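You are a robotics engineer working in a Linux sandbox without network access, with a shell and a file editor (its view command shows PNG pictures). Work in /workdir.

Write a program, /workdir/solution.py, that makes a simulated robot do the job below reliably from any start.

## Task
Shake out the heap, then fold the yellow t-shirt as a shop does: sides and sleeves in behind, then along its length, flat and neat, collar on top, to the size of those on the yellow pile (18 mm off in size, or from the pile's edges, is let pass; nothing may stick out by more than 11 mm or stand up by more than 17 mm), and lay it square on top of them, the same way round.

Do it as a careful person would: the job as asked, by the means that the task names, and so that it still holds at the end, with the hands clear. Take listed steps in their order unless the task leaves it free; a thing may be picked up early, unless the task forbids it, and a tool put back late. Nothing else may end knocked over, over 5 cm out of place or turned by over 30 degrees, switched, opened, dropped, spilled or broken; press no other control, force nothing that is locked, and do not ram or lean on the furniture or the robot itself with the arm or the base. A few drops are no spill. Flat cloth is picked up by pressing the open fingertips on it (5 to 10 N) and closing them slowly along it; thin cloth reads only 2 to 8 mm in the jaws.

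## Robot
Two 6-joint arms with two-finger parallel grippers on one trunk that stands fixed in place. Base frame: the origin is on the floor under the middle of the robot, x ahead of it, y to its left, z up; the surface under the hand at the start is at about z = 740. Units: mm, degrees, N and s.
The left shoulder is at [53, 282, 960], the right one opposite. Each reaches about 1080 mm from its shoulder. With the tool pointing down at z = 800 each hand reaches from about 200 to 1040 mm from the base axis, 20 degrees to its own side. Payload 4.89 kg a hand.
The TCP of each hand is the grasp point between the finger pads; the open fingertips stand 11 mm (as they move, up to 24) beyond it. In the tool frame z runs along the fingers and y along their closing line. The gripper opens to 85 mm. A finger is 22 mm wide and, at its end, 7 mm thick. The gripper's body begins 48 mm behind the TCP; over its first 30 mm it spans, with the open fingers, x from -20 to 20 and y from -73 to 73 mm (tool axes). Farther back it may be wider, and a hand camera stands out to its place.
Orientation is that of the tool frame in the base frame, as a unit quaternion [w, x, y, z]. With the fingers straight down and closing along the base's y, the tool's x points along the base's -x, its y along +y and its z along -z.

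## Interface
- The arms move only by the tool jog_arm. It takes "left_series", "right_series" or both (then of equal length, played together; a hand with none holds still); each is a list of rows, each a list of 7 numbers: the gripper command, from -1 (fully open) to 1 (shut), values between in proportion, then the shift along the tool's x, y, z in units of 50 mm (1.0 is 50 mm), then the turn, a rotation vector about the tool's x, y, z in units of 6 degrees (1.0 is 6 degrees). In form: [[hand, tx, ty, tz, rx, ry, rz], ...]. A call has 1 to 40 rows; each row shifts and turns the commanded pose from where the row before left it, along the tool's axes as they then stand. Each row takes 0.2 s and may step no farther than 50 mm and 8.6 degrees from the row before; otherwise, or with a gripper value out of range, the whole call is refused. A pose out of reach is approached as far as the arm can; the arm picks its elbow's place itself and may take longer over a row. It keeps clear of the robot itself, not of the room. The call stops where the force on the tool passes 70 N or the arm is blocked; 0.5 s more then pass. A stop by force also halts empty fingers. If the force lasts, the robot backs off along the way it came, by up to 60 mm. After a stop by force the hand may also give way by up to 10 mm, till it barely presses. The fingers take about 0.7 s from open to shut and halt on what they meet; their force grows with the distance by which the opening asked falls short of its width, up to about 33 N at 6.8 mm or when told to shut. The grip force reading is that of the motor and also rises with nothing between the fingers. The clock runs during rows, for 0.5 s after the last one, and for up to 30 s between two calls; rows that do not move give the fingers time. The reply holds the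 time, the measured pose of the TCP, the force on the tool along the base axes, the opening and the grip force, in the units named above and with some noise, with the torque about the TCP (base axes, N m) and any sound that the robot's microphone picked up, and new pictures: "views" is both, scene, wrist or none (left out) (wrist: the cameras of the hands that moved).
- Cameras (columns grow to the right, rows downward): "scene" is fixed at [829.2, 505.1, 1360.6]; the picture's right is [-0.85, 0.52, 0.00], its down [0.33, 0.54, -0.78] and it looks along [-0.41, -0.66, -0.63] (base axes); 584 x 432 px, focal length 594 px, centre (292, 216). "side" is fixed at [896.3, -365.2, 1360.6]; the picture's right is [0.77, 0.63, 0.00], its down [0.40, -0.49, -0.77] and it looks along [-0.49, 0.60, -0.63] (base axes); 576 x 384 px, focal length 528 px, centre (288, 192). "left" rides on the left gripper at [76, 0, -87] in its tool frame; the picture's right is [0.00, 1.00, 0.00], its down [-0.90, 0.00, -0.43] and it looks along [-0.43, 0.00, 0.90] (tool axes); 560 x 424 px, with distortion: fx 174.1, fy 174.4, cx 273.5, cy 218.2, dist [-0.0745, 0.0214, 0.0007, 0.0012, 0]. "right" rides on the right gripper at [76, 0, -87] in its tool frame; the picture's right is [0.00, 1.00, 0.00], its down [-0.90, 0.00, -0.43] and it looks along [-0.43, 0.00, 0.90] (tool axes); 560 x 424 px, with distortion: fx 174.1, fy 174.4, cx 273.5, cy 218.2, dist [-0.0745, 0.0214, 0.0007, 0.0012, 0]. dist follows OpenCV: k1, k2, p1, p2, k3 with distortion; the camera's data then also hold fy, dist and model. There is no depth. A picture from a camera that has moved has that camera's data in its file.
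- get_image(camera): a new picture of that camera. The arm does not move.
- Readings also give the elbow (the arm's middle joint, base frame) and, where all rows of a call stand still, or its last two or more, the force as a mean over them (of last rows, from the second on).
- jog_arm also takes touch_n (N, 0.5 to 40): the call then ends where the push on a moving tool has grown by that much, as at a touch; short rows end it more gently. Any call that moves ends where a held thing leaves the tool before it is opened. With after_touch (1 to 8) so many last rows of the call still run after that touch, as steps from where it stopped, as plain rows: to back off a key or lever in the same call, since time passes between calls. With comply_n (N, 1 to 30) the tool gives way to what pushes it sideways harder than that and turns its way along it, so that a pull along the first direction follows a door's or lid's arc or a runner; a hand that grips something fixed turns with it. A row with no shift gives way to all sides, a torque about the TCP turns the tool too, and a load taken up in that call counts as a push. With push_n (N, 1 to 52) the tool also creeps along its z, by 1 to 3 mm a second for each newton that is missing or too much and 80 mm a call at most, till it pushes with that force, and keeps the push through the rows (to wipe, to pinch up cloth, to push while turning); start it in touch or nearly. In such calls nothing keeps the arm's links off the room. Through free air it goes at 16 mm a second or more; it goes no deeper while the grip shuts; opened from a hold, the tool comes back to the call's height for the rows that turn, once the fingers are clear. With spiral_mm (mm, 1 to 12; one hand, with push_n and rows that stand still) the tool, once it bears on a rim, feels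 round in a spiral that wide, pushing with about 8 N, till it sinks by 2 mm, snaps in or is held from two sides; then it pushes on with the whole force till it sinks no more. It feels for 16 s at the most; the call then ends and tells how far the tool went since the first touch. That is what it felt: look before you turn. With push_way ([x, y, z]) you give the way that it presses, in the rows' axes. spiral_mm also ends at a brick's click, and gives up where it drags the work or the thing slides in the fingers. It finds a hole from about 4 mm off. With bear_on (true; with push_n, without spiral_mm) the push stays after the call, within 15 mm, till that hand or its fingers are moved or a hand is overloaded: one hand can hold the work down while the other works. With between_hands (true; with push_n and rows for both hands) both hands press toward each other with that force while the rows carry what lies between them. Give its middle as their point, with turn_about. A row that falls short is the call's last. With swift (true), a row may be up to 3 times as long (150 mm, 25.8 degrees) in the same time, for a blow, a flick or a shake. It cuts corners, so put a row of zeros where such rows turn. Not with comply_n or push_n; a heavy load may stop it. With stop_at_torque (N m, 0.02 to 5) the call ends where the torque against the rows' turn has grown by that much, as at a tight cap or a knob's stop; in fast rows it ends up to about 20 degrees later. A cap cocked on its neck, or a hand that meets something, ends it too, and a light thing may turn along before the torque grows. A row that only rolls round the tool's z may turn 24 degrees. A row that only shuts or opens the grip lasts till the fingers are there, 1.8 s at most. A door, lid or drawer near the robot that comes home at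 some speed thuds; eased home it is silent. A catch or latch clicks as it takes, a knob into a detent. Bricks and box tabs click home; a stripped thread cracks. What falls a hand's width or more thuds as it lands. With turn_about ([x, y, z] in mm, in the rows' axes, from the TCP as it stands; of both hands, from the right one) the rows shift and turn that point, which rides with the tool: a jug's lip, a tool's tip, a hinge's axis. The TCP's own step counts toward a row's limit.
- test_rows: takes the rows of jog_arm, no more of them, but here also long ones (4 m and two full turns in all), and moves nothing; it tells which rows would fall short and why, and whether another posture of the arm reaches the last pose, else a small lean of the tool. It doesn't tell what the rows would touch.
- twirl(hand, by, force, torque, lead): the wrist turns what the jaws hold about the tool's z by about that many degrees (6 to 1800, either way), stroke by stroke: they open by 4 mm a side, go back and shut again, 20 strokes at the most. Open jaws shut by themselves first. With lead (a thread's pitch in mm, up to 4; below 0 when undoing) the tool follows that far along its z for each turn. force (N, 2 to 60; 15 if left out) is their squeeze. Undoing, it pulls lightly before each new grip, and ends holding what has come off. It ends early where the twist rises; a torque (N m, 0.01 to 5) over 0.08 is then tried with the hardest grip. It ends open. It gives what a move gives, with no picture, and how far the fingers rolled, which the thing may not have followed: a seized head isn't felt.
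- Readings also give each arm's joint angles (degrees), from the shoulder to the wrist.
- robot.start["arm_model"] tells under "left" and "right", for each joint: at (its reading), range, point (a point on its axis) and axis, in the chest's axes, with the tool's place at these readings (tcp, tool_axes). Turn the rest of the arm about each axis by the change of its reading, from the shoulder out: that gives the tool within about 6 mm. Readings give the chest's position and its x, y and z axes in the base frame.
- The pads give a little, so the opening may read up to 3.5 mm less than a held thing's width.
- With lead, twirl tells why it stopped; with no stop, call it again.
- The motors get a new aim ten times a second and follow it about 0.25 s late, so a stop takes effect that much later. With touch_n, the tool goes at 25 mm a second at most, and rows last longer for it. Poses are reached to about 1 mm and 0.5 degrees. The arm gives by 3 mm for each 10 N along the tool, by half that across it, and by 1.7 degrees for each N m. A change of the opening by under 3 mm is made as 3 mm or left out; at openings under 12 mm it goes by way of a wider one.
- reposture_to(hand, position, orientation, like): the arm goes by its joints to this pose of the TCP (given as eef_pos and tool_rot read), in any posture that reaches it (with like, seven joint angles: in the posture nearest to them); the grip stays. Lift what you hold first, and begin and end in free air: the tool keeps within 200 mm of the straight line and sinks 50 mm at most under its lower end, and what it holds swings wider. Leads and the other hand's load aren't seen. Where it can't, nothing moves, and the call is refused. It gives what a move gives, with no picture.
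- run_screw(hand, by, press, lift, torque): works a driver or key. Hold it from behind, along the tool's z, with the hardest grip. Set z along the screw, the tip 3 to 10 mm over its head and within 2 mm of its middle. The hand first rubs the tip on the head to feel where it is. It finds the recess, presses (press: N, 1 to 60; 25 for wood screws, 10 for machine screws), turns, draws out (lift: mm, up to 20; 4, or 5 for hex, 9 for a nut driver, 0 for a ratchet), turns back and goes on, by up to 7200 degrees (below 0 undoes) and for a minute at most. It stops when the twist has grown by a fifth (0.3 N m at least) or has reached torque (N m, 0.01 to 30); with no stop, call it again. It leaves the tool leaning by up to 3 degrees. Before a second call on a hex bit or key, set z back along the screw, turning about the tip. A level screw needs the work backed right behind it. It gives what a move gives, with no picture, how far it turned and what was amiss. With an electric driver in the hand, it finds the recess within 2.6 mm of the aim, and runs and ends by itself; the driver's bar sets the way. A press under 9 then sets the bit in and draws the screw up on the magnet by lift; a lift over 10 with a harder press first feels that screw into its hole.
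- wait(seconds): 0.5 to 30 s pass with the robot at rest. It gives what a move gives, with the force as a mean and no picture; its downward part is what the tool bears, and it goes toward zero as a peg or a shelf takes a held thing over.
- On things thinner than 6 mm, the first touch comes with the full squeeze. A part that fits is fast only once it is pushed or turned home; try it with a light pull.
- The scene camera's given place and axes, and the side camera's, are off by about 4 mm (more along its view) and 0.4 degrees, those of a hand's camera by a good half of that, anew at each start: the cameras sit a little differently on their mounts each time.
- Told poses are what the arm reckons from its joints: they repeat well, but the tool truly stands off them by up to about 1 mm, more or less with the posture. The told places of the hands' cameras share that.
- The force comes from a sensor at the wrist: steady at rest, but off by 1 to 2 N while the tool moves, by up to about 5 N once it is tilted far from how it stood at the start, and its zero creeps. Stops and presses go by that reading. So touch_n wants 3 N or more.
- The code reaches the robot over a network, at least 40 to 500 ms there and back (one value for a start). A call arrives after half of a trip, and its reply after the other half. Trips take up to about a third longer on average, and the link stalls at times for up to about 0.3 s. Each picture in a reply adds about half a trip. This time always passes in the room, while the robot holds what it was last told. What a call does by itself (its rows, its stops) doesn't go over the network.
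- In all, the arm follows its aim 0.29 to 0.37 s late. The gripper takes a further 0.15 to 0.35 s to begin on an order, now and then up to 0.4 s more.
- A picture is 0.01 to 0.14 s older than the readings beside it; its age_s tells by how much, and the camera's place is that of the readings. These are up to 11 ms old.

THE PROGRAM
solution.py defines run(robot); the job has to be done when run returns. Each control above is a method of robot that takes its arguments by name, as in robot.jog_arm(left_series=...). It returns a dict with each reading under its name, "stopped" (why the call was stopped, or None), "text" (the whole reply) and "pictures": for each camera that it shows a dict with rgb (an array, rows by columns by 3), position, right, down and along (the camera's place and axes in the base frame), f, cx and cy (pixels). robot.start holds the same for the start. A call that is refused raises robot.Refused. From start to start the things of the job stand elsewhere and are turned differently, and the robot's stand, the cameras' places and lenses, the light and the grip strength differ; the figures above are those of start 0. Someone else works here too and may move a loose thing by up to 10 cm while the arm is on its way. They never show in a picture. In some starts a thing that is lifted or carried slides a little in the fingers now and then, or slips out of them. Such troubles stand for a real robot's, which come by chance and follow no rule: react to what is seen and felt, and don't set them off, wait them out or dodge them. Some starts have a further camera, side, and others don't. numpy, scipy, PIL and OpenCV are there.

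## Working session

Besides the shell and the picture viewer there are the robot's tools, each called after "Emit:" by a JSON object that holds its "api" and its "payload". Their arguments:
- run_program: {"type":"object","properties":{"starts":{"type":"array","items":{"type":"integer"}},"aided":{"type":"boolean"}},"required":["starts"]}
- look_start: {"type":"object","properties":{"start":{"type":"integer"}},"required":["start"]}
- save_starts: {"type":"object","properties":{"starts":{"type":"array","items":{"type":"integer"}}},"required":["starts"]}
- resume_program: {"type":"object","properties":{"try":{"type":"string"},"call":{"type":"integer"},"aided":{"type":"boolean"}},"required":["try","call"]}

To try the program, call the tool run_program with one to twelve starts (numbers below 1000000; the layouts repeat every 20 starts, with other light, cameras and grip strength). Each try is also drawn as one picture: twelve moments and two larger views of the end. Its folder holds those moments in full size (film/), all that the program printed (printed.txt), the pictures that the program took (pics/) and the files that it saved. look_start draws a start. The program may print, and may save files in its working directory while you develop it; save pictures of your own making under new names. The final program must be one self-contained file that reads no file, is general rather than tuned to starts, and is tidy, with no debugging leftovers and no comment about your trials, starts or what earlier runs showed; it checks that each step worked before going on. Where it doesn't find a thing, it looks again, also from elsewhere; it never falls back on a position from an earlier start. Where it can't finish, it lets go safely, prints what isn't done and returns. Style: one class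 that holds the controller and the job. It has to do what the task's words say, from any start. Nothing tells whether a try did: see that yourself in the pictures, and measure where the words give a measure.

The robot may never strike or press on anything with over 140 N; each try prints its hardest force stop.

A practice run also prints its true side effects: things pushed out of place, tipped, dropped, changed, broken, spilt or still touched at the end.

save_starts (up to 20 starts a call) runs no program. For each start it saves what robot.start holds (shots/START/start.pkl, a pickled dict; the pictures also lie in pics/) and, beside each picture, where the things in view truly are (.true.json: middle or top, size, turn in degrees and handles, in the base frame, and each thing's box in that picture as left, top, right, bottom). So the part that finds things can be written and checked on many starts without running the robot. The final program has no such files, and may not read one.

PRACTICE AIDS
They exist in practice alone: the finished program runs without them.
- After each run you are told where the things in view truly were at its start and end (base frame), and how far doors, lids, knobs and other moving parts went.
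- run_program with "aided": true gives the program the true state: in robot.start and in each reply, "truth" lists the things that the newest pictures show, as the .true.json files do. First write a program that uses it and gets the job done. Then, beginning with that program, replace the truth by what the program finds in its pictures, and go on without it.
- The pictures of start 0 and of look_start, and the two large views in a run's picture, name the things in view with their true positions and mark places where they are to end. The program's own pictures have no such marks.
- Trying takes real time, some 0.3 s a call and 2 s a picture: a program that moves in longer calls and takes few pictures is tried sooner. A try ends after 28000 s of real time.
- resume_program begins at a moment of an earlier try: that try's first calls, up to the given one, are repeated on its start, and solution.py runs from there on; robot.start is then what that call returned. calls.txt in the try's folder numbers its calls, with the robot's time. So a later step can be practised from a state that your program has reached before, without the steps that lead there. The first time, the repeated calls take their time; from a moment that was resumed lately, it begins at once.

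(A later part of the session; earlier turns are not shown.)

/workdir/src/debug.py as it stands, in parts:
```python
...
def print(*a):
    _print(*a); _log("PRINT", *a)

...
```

View /workdir/tmp/c1.png

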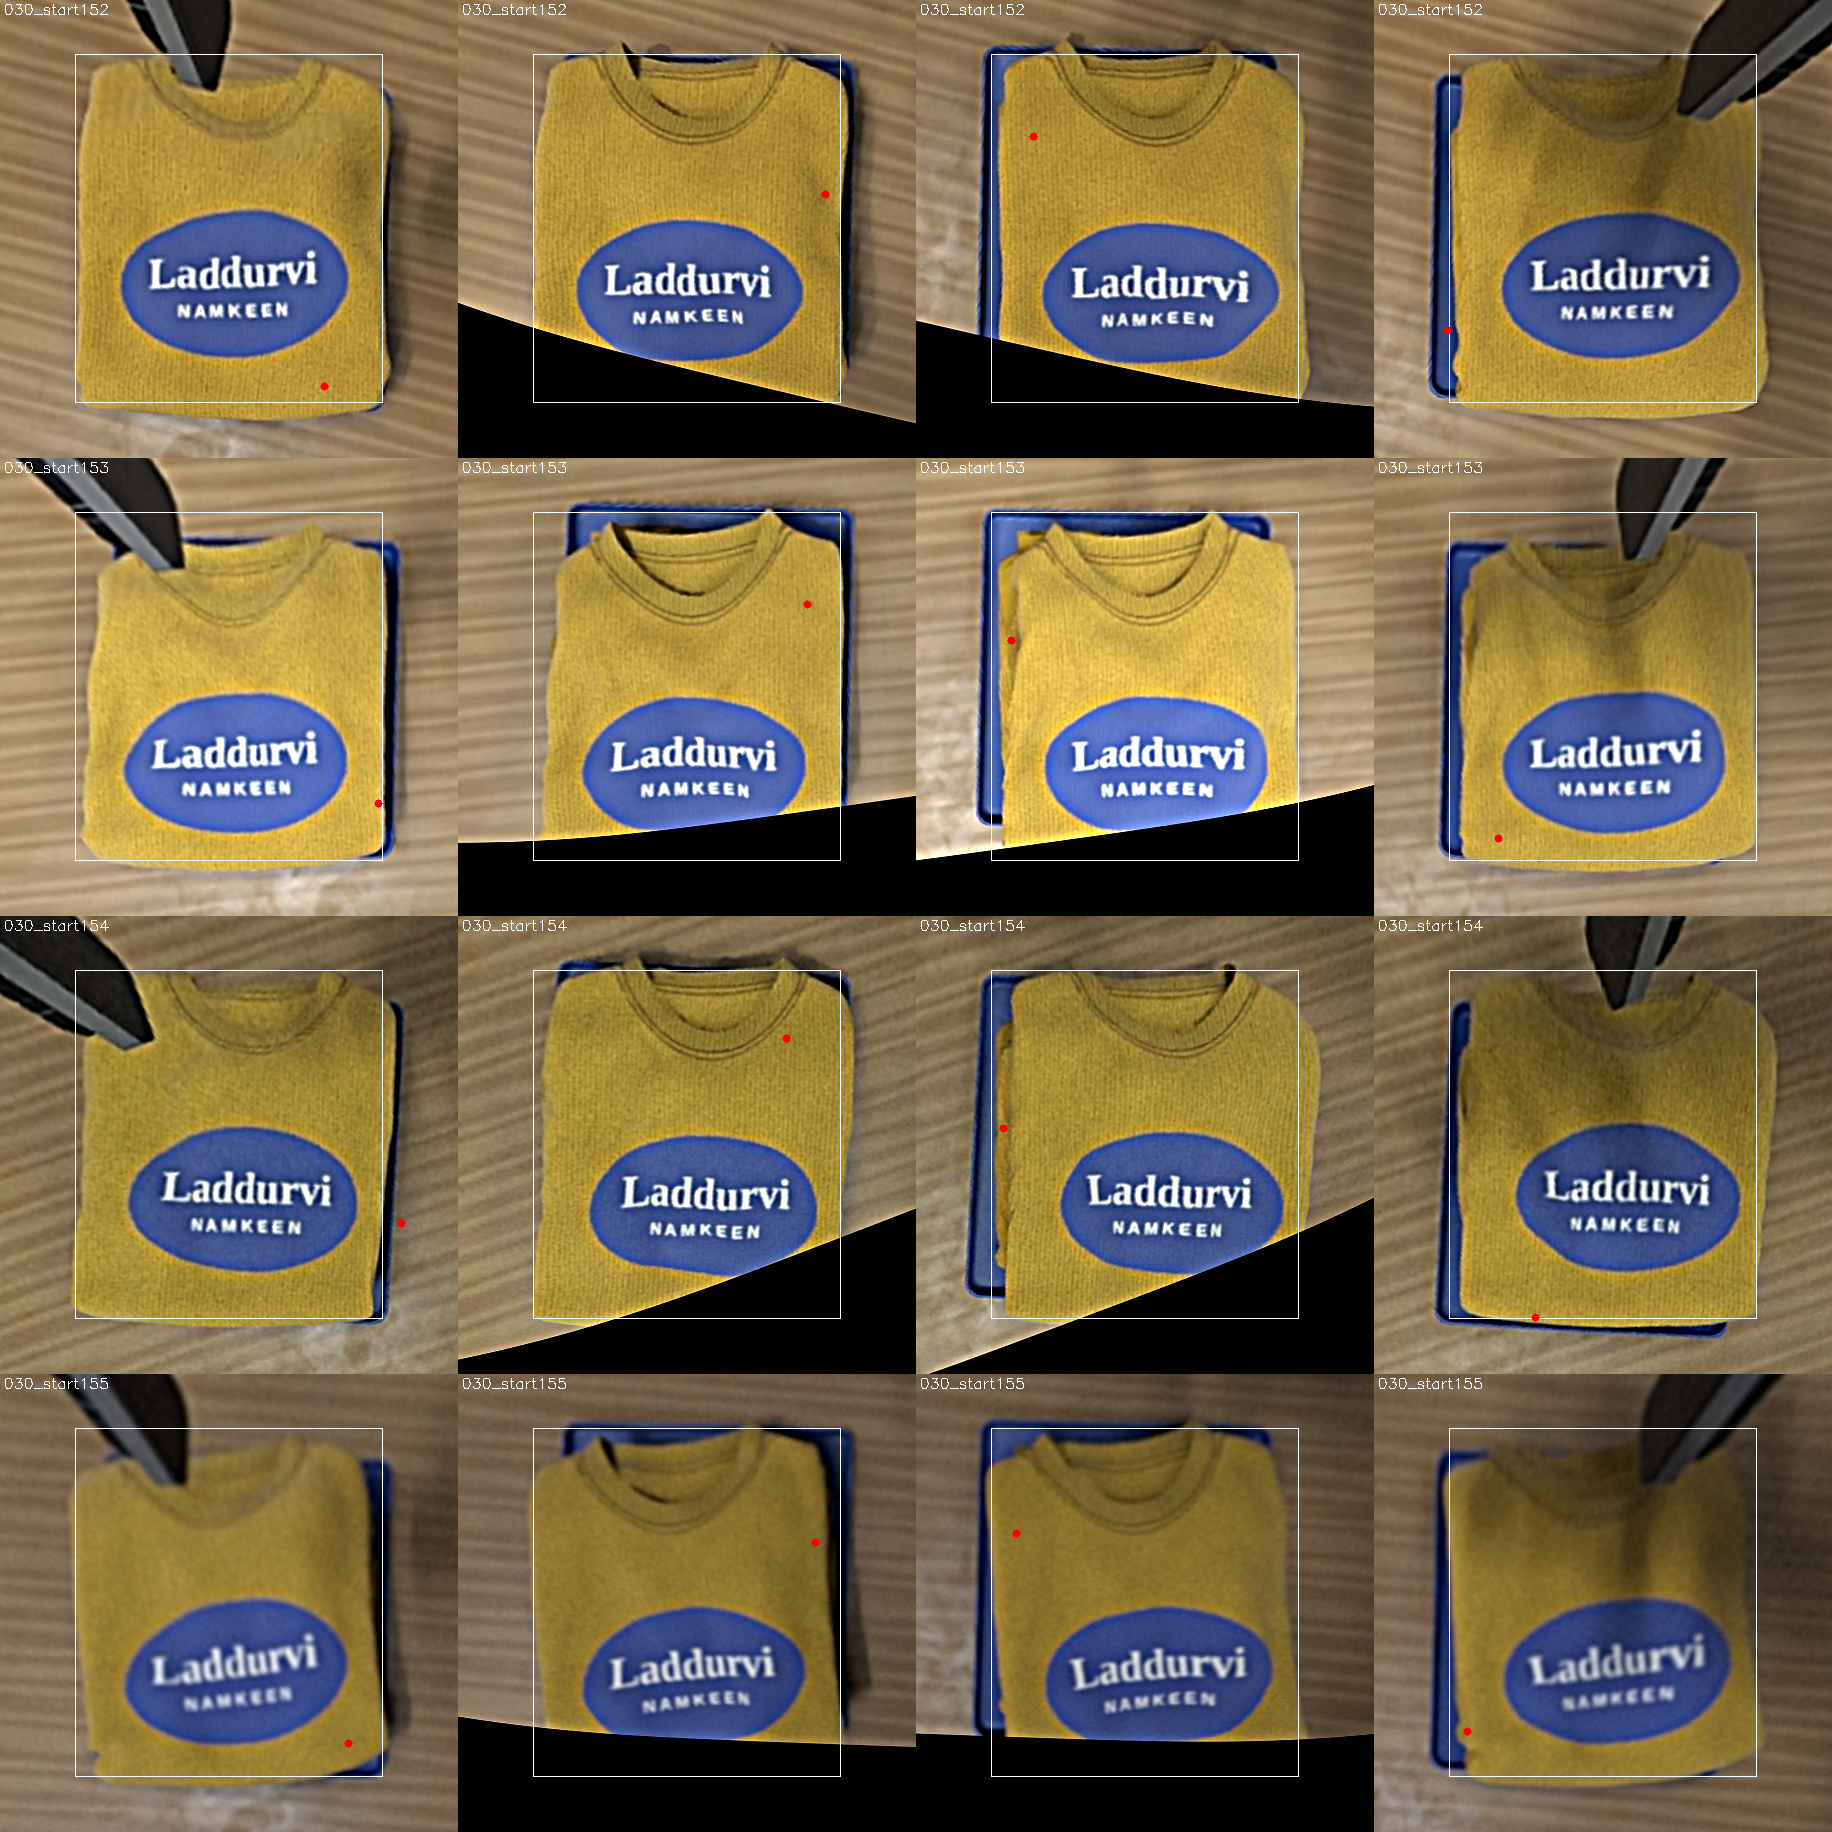

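View /workdir/tmp/c2.png

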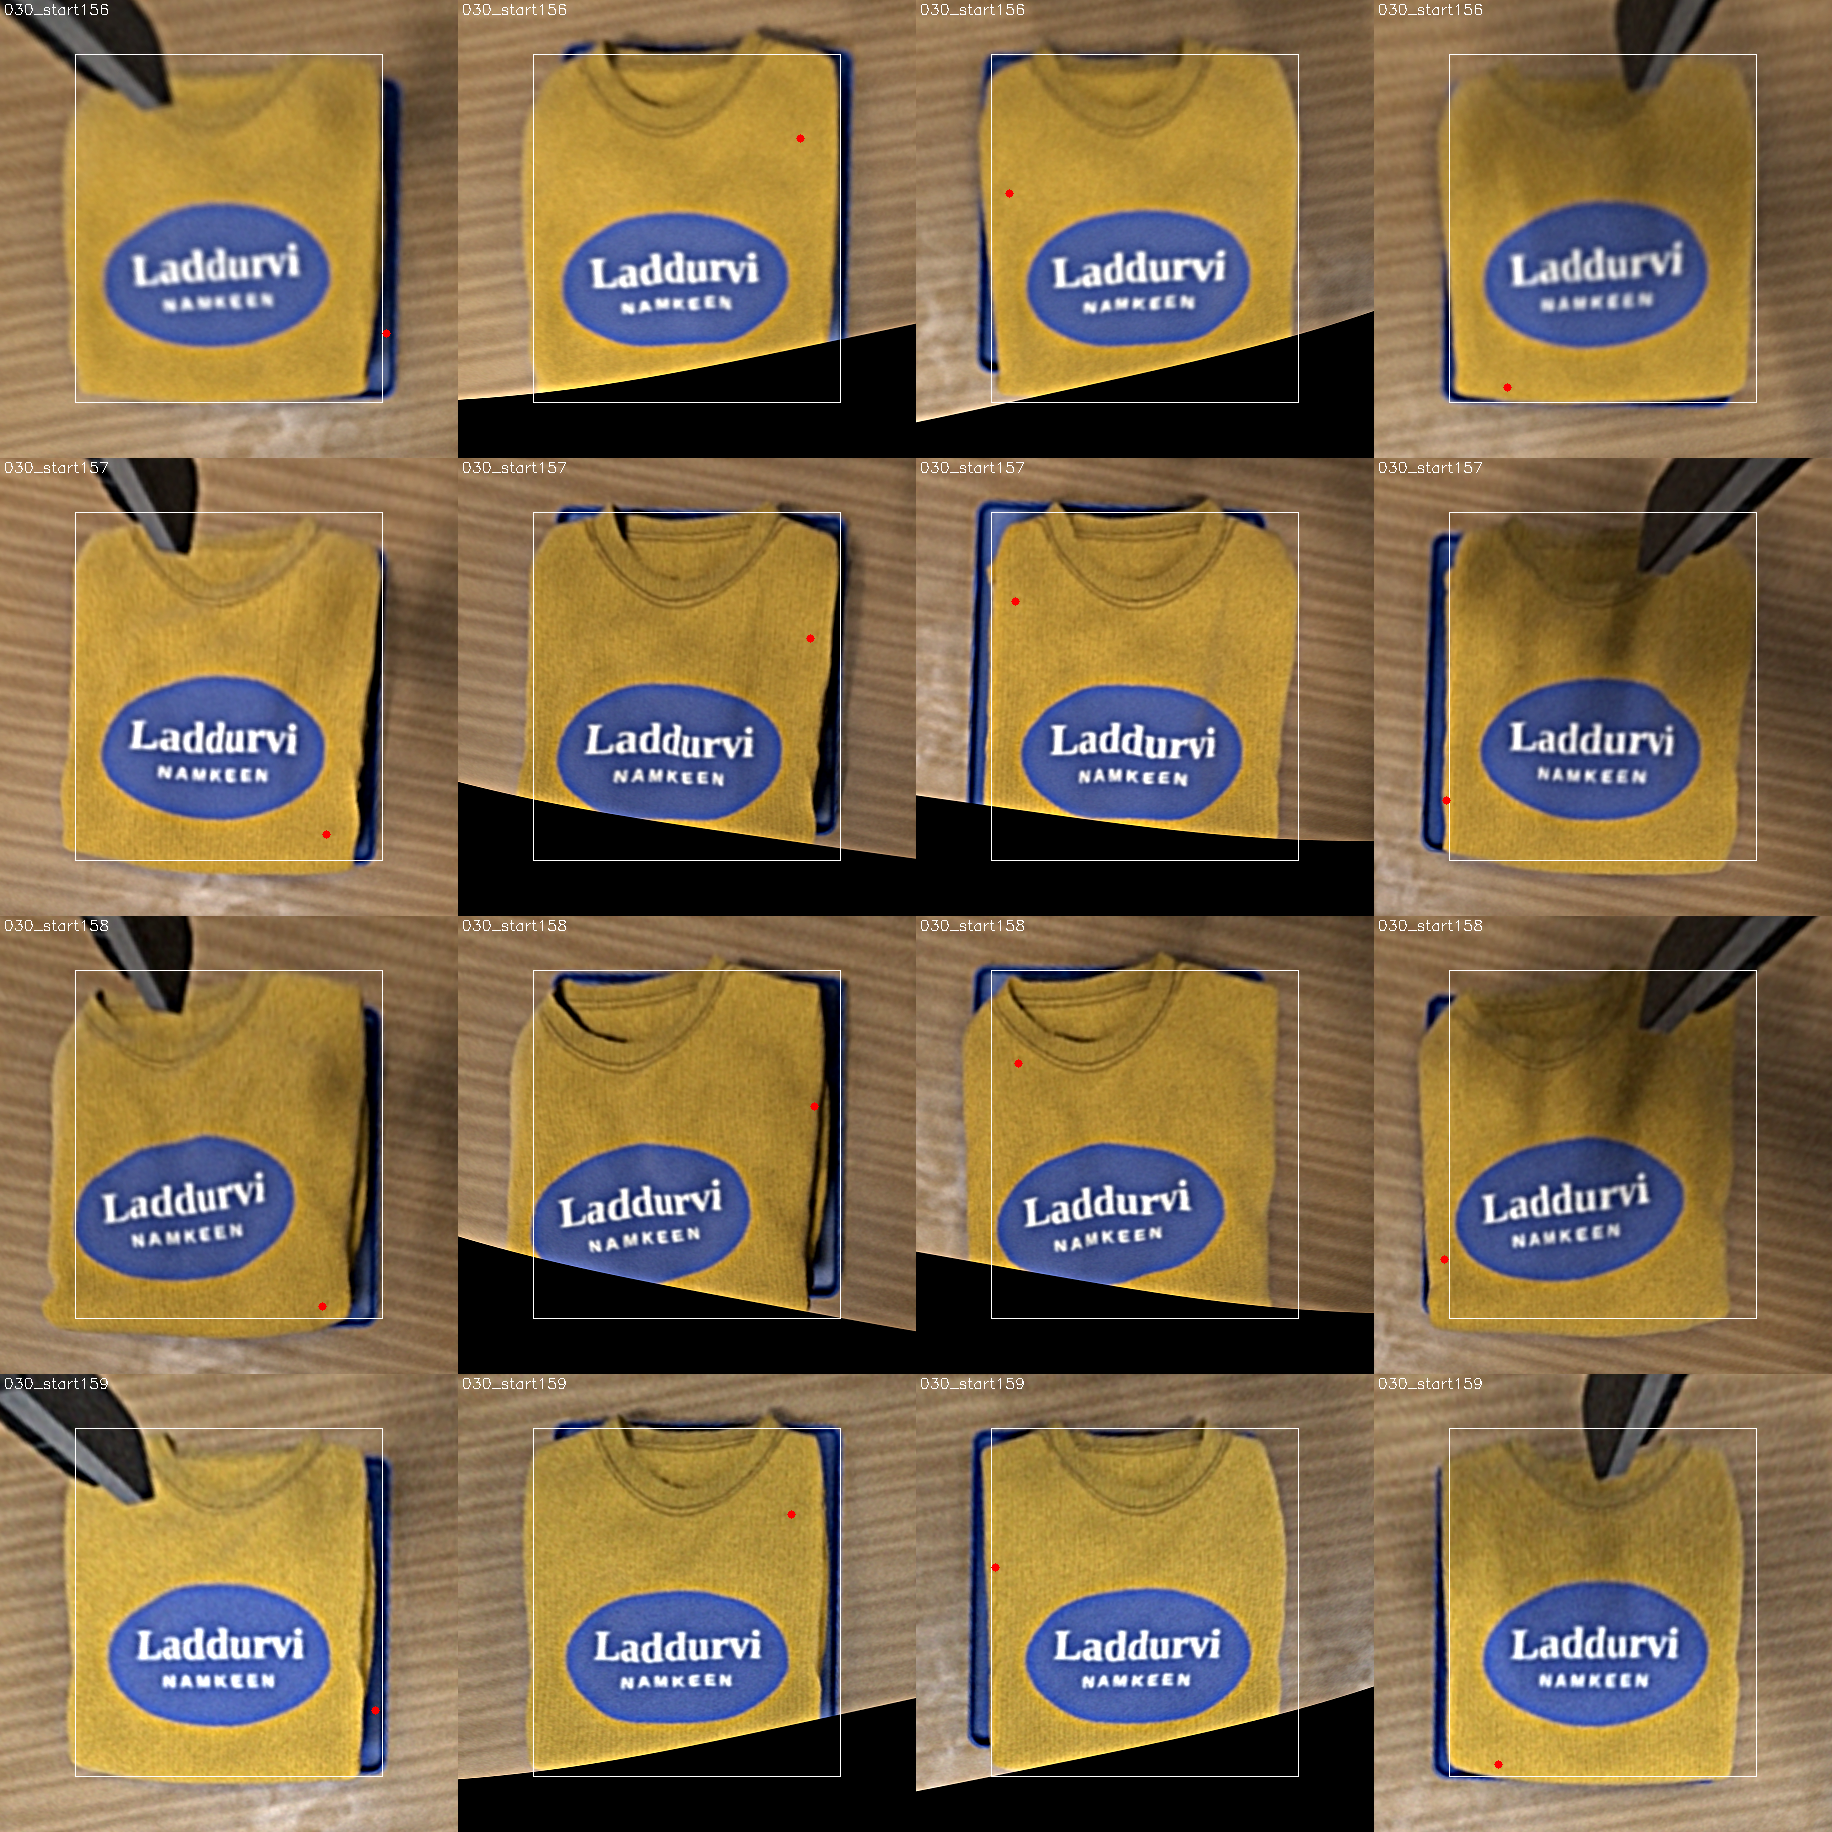

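View /workdir/tmp/c3.png

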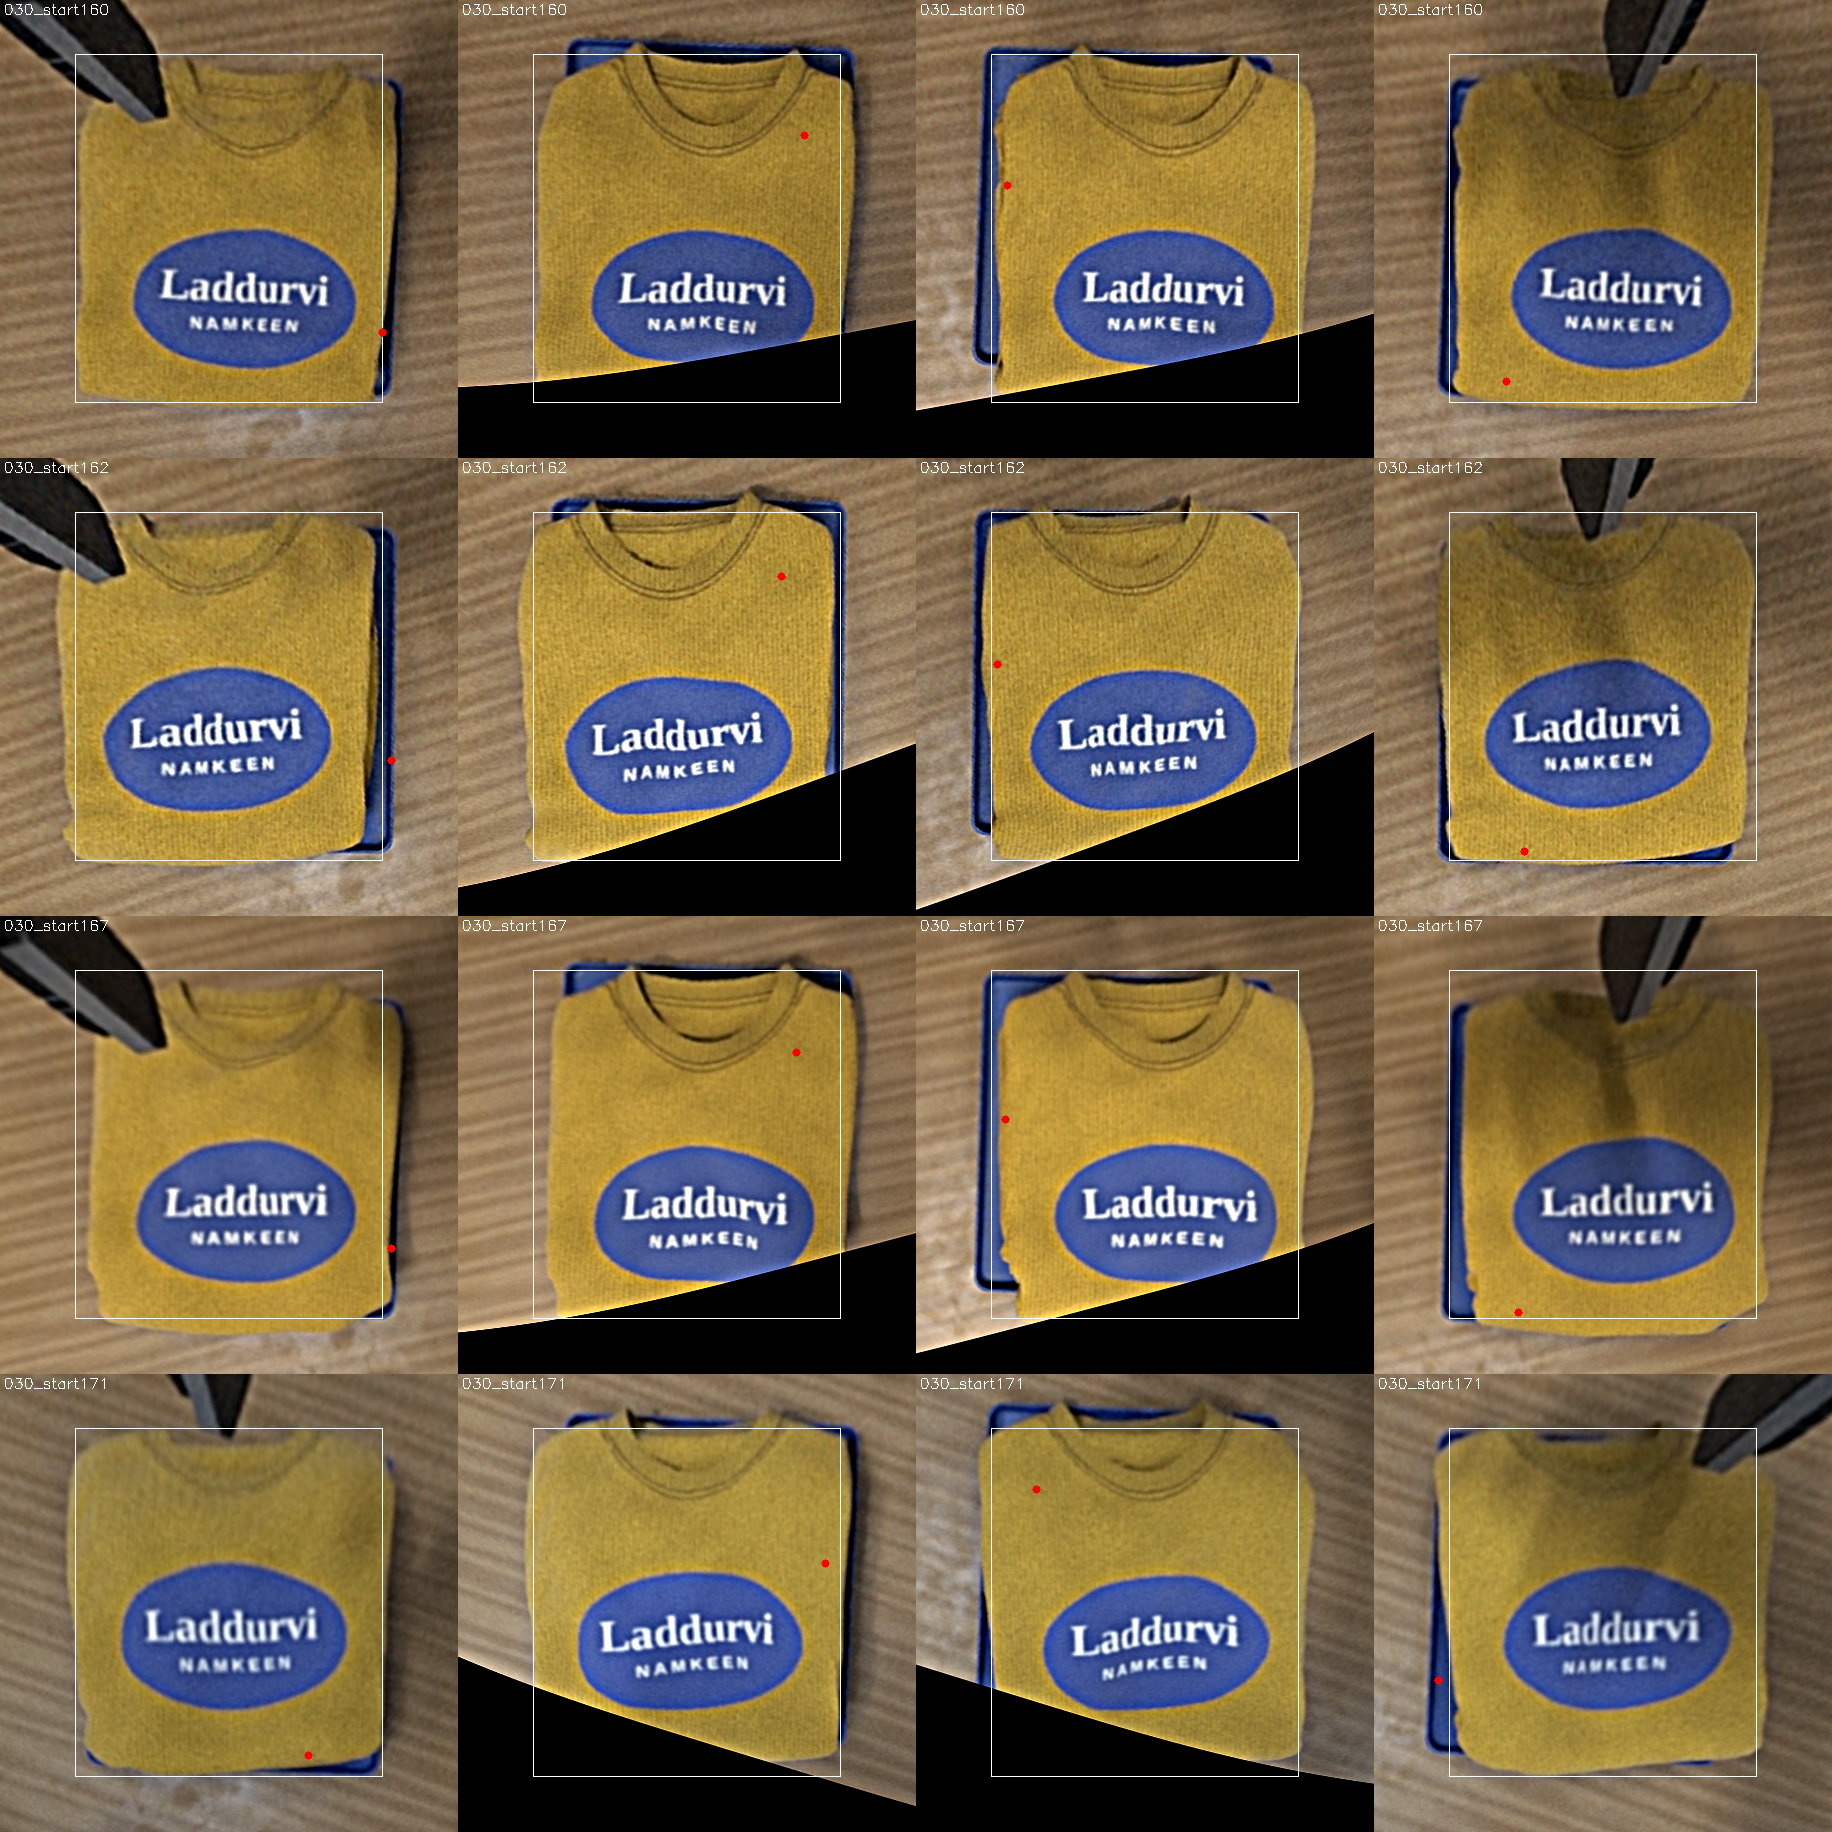

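```bash
cd /workdir && cat tools/geo.py | head -40; python - <<'EOF'
import cv2,glob,numpy as np
ims=[]
for r in ('030_start158','030_start167','030_start155','030_start153'):
    f=sorted(glob.glob(f'runs/{r}/pics/000_*.png')); print(f)
    row=[cv2.imread(f'runs/{r}/pics/000_{h}.png') for h in ('left','right')]
    g=sorted(glob.glob(f'runs/{r}/pics/*_right.png')); row.append(cv2.imread(g[1])); ims.append(np.hstack([x for x in row if x is not None]))
cv2.imwrite('tmp/fing.png',np.vstack(ims))
EOF
```

```text
import numpy as np, cv2, json, pickle
def load(png):
    j=json.load(open(png[:-4]+'.json'))
    for k in ('position','right','down','along','dist'):
        if k in j: j[k]=np.array(j[k],float)
    j['rgb']=cv2.imread(png)[:,:,::-1].copy()
    return j
def project(c,P):
    d=np.asarray(P,float)-c['position']
    z=d@c['along']; zz=np.where(z>1,z,1)
    x=d@c['right']/zz; y=d@c['down']/zz
    ok=z>1
    if c.get('dist') is not None:
        k1,k2,p1,p2,k3=c['dist']; r2=x*x+y*y
        ok&=r2<9
        g=1+k1*r2+k2*r2*r2+k3*r2**3
        x,y=x*g+2*p1*x*y+p2*(r2+2*x*x), y*g+p1*(r2+2*y*y)+2*p2*x*y
    u=c['f']*x+c['cx']; v=c.get('fy',c['f'])*y+c['cy']
    return np.where(ok,u,-1e3),np.where(ok,v,-1e3)
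def ortho(c,z=740,x0=100,x1=1200,y0=-800,y1=1000,res=2.0):
    # rows: x descending (far at top), cols: y descending (left at left)
    xs=x1-res*(np.arange(int((x1-x0)/res))+.5); ys=y1-res*(np.arange(int((y1-y0)/res))+.5)
    X,Y=np.meshgrid(xs,ys,indexing='ij')
    u,v=project(c,np.stack([X,Y,np.full_like(X,z)],-1))
    return cv2.remap(c['rgb'],u.astype('f4'),v.astype('f4'),cv2.INTER_CUBIC)
def grid(im,x0=100,x1=1200,y0=-800,y1=1000,res=2.0,step=100):
    im=np.ascontiguousarray(im)
    for x in range(int(np.ceil(x0/step))*step,int(x1)+1,step):
        r=int((x1-x)/res); cv2.line(im,(0,r),(8,r),(255,255,255)); cv2.putText(im,str(x),(10,r+4),0,0.35,(255,255,255))
        for y in range(int(np.ceil(y0/step))*step,int(y1)+1,step):
            cv2.drawMarker(im,(int((y1-y)/res),r),(255,255,255),cv2.MARKER_CROSS,4)
    for y in range(int(np.ceil(y0/step))*step,int(y1)+1,step):
        cv2.putText(im,str(y),(int((y1-y)/res)-12,12),0,0.35,(255,255,255))
    return im
['runs/030_start158/pics/000_left.png', 'runs/030_start158/pics/000_right.png', 'runs/030_start158/pics/000_scene.png', 'runs/030_start158/pics/000_side.png']
['runs/030_start167/pics/000_left.png', 'runs/030_start167/pics/000_right.png', 'runs/030_start167/pics/000_scene.png', 'runs/030_start167/pics/000_side.png']
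['runs/030_start155/pics/000_left.png', 'runs/030_start155/pics/000_right.png', 'runs/030_start155/pics/000_scene.png', 'runs/030_start155/pics/000_side.png']
['runs/030_start153/pics/000_left.png', 'runs/030_start153/pics/000_right.png', 'runs/030_start153/pics/000_scene.png', 'runs/030_start153/pics/000_side.png']
```

View /workdir/tmp/fing.png

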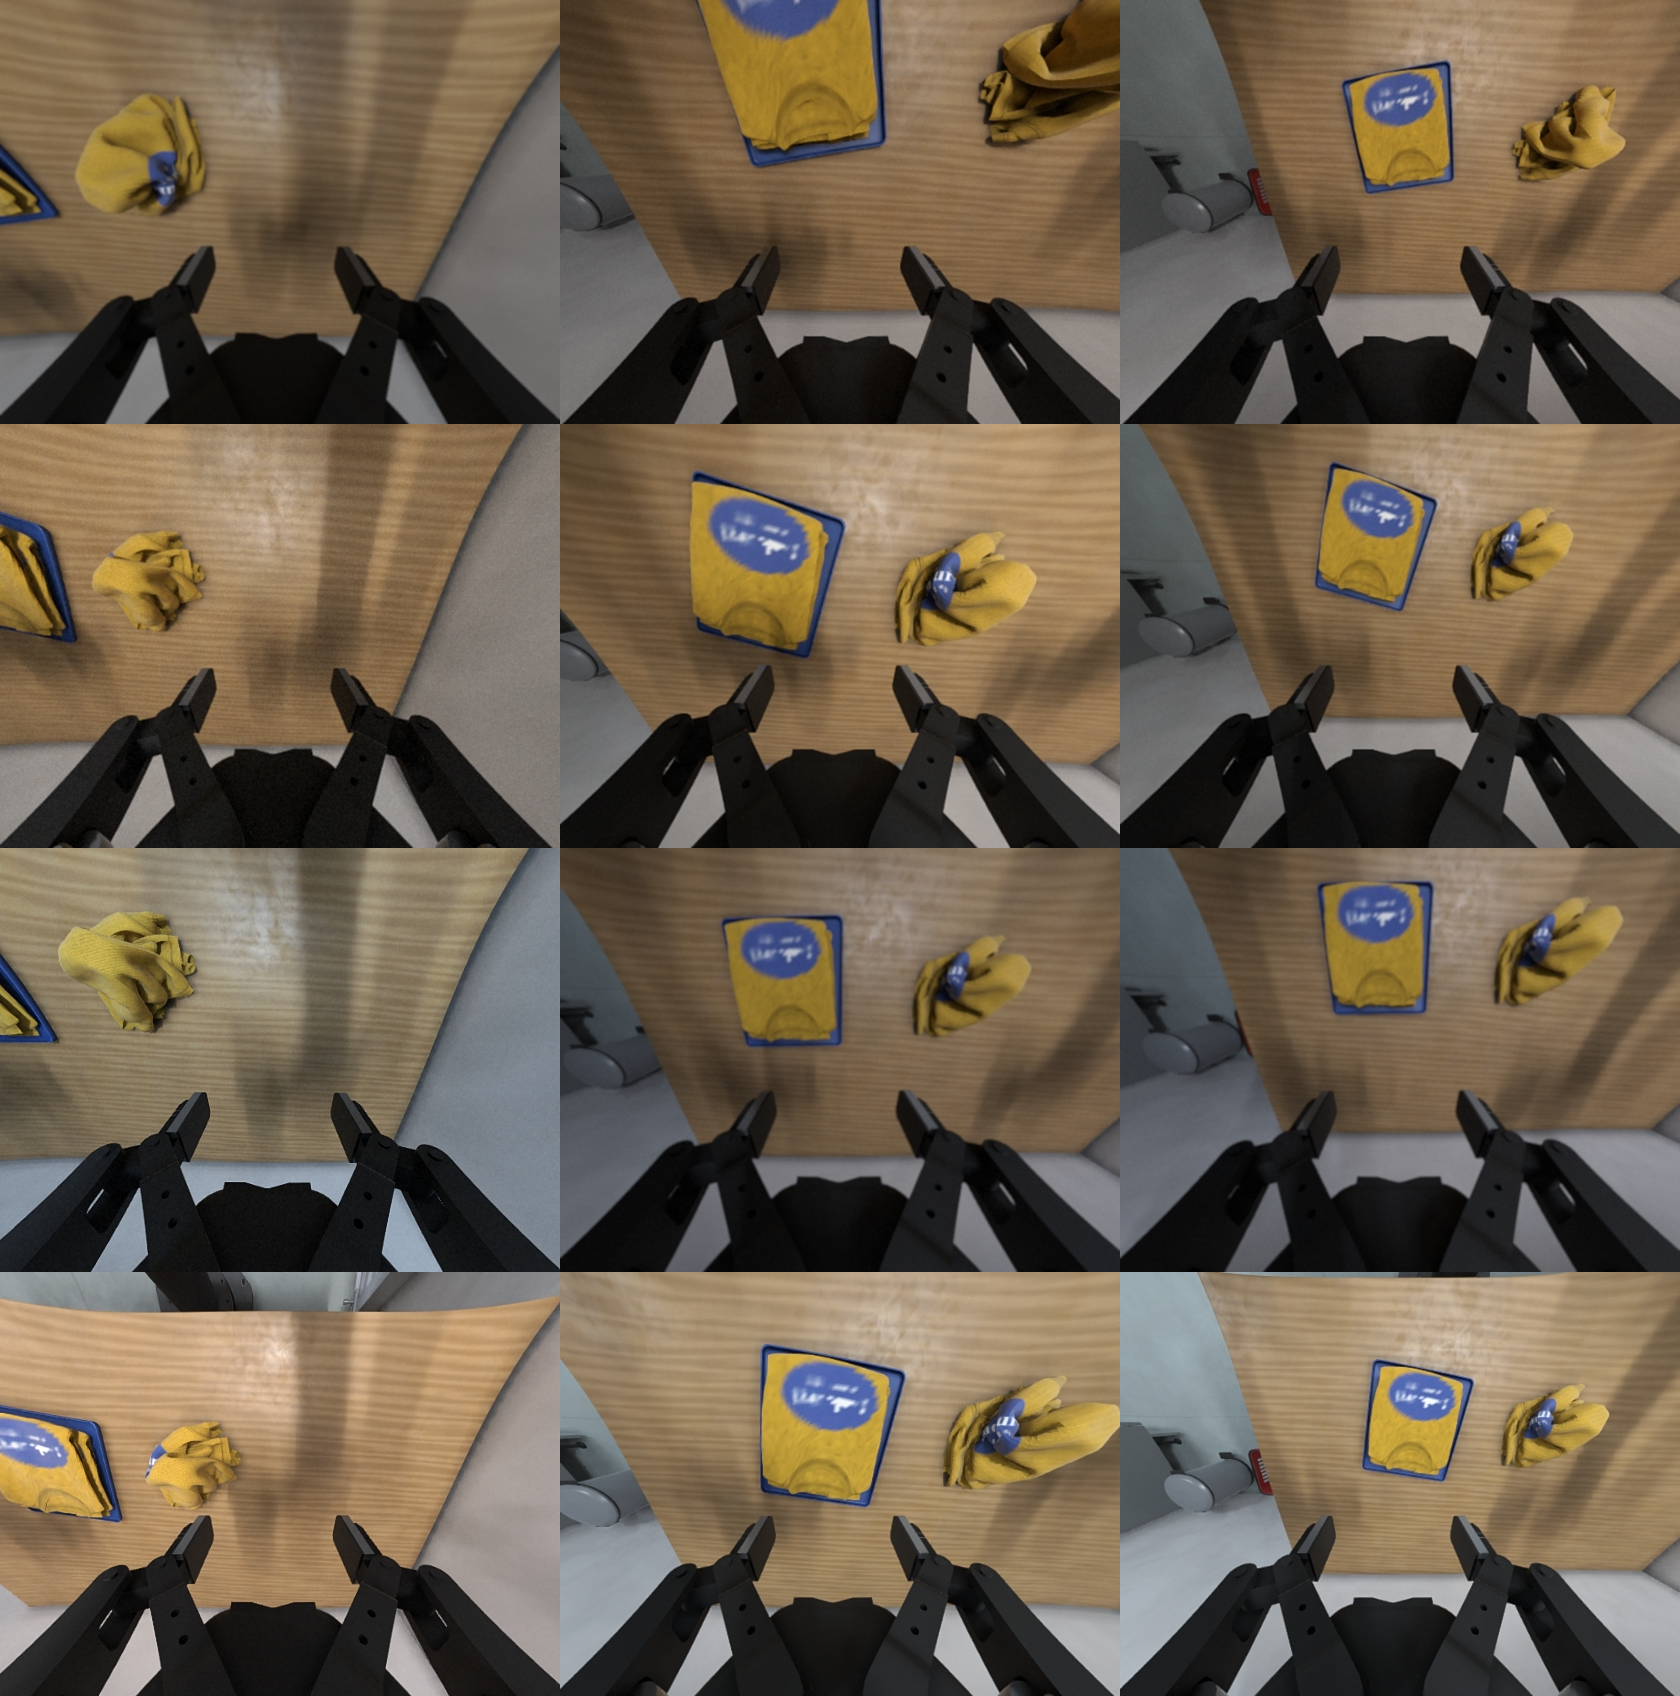

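```bash
cd /workdir; cmp solution.py dev/main_v11.py && echo same_as_v11; wc -l solution.py; ls; ls tools; ls runs 2>/dev/null | tail -20
```

```text
same_as_v11
1068 solution.py
dev
pics
runs
shots
solution.py
src
start0
tmp
tools
bias.py
bias2.py
bias3.py
brief.py
chroma.py
close.py
crop.py
dataset.py
decide.py
dry.py
dry2.py
ends.py
fake.py
feat.py
final.py
fitcol.py
fitcol2.py
fitcol3.py
fitcol_b.py
geo.py
grips.py
h29.py
hang.py
height.py
height2.py
hems.py
kin.py
last.sh
lays.py
looks.py
mont.py
off.py
packets.py
pileroom.py
piles.py
prof.py
replay.py
seq.py
show.py
sides.py
sides_eval.py
smoke.py
stance.py
steps.sh
t1.py
t2.py
t3.py
t4.py
t5.py
tops.py
trail.py
029_start144
029_start145
029_start146
029_start147
029_start148
029_start149
029_start150
029_start151
030_start152
030_start153
030_start154
030_start155
030_start156
030_start157
030_start158
030_start159
030_start160
030_start162
030_start167
030_start171
```

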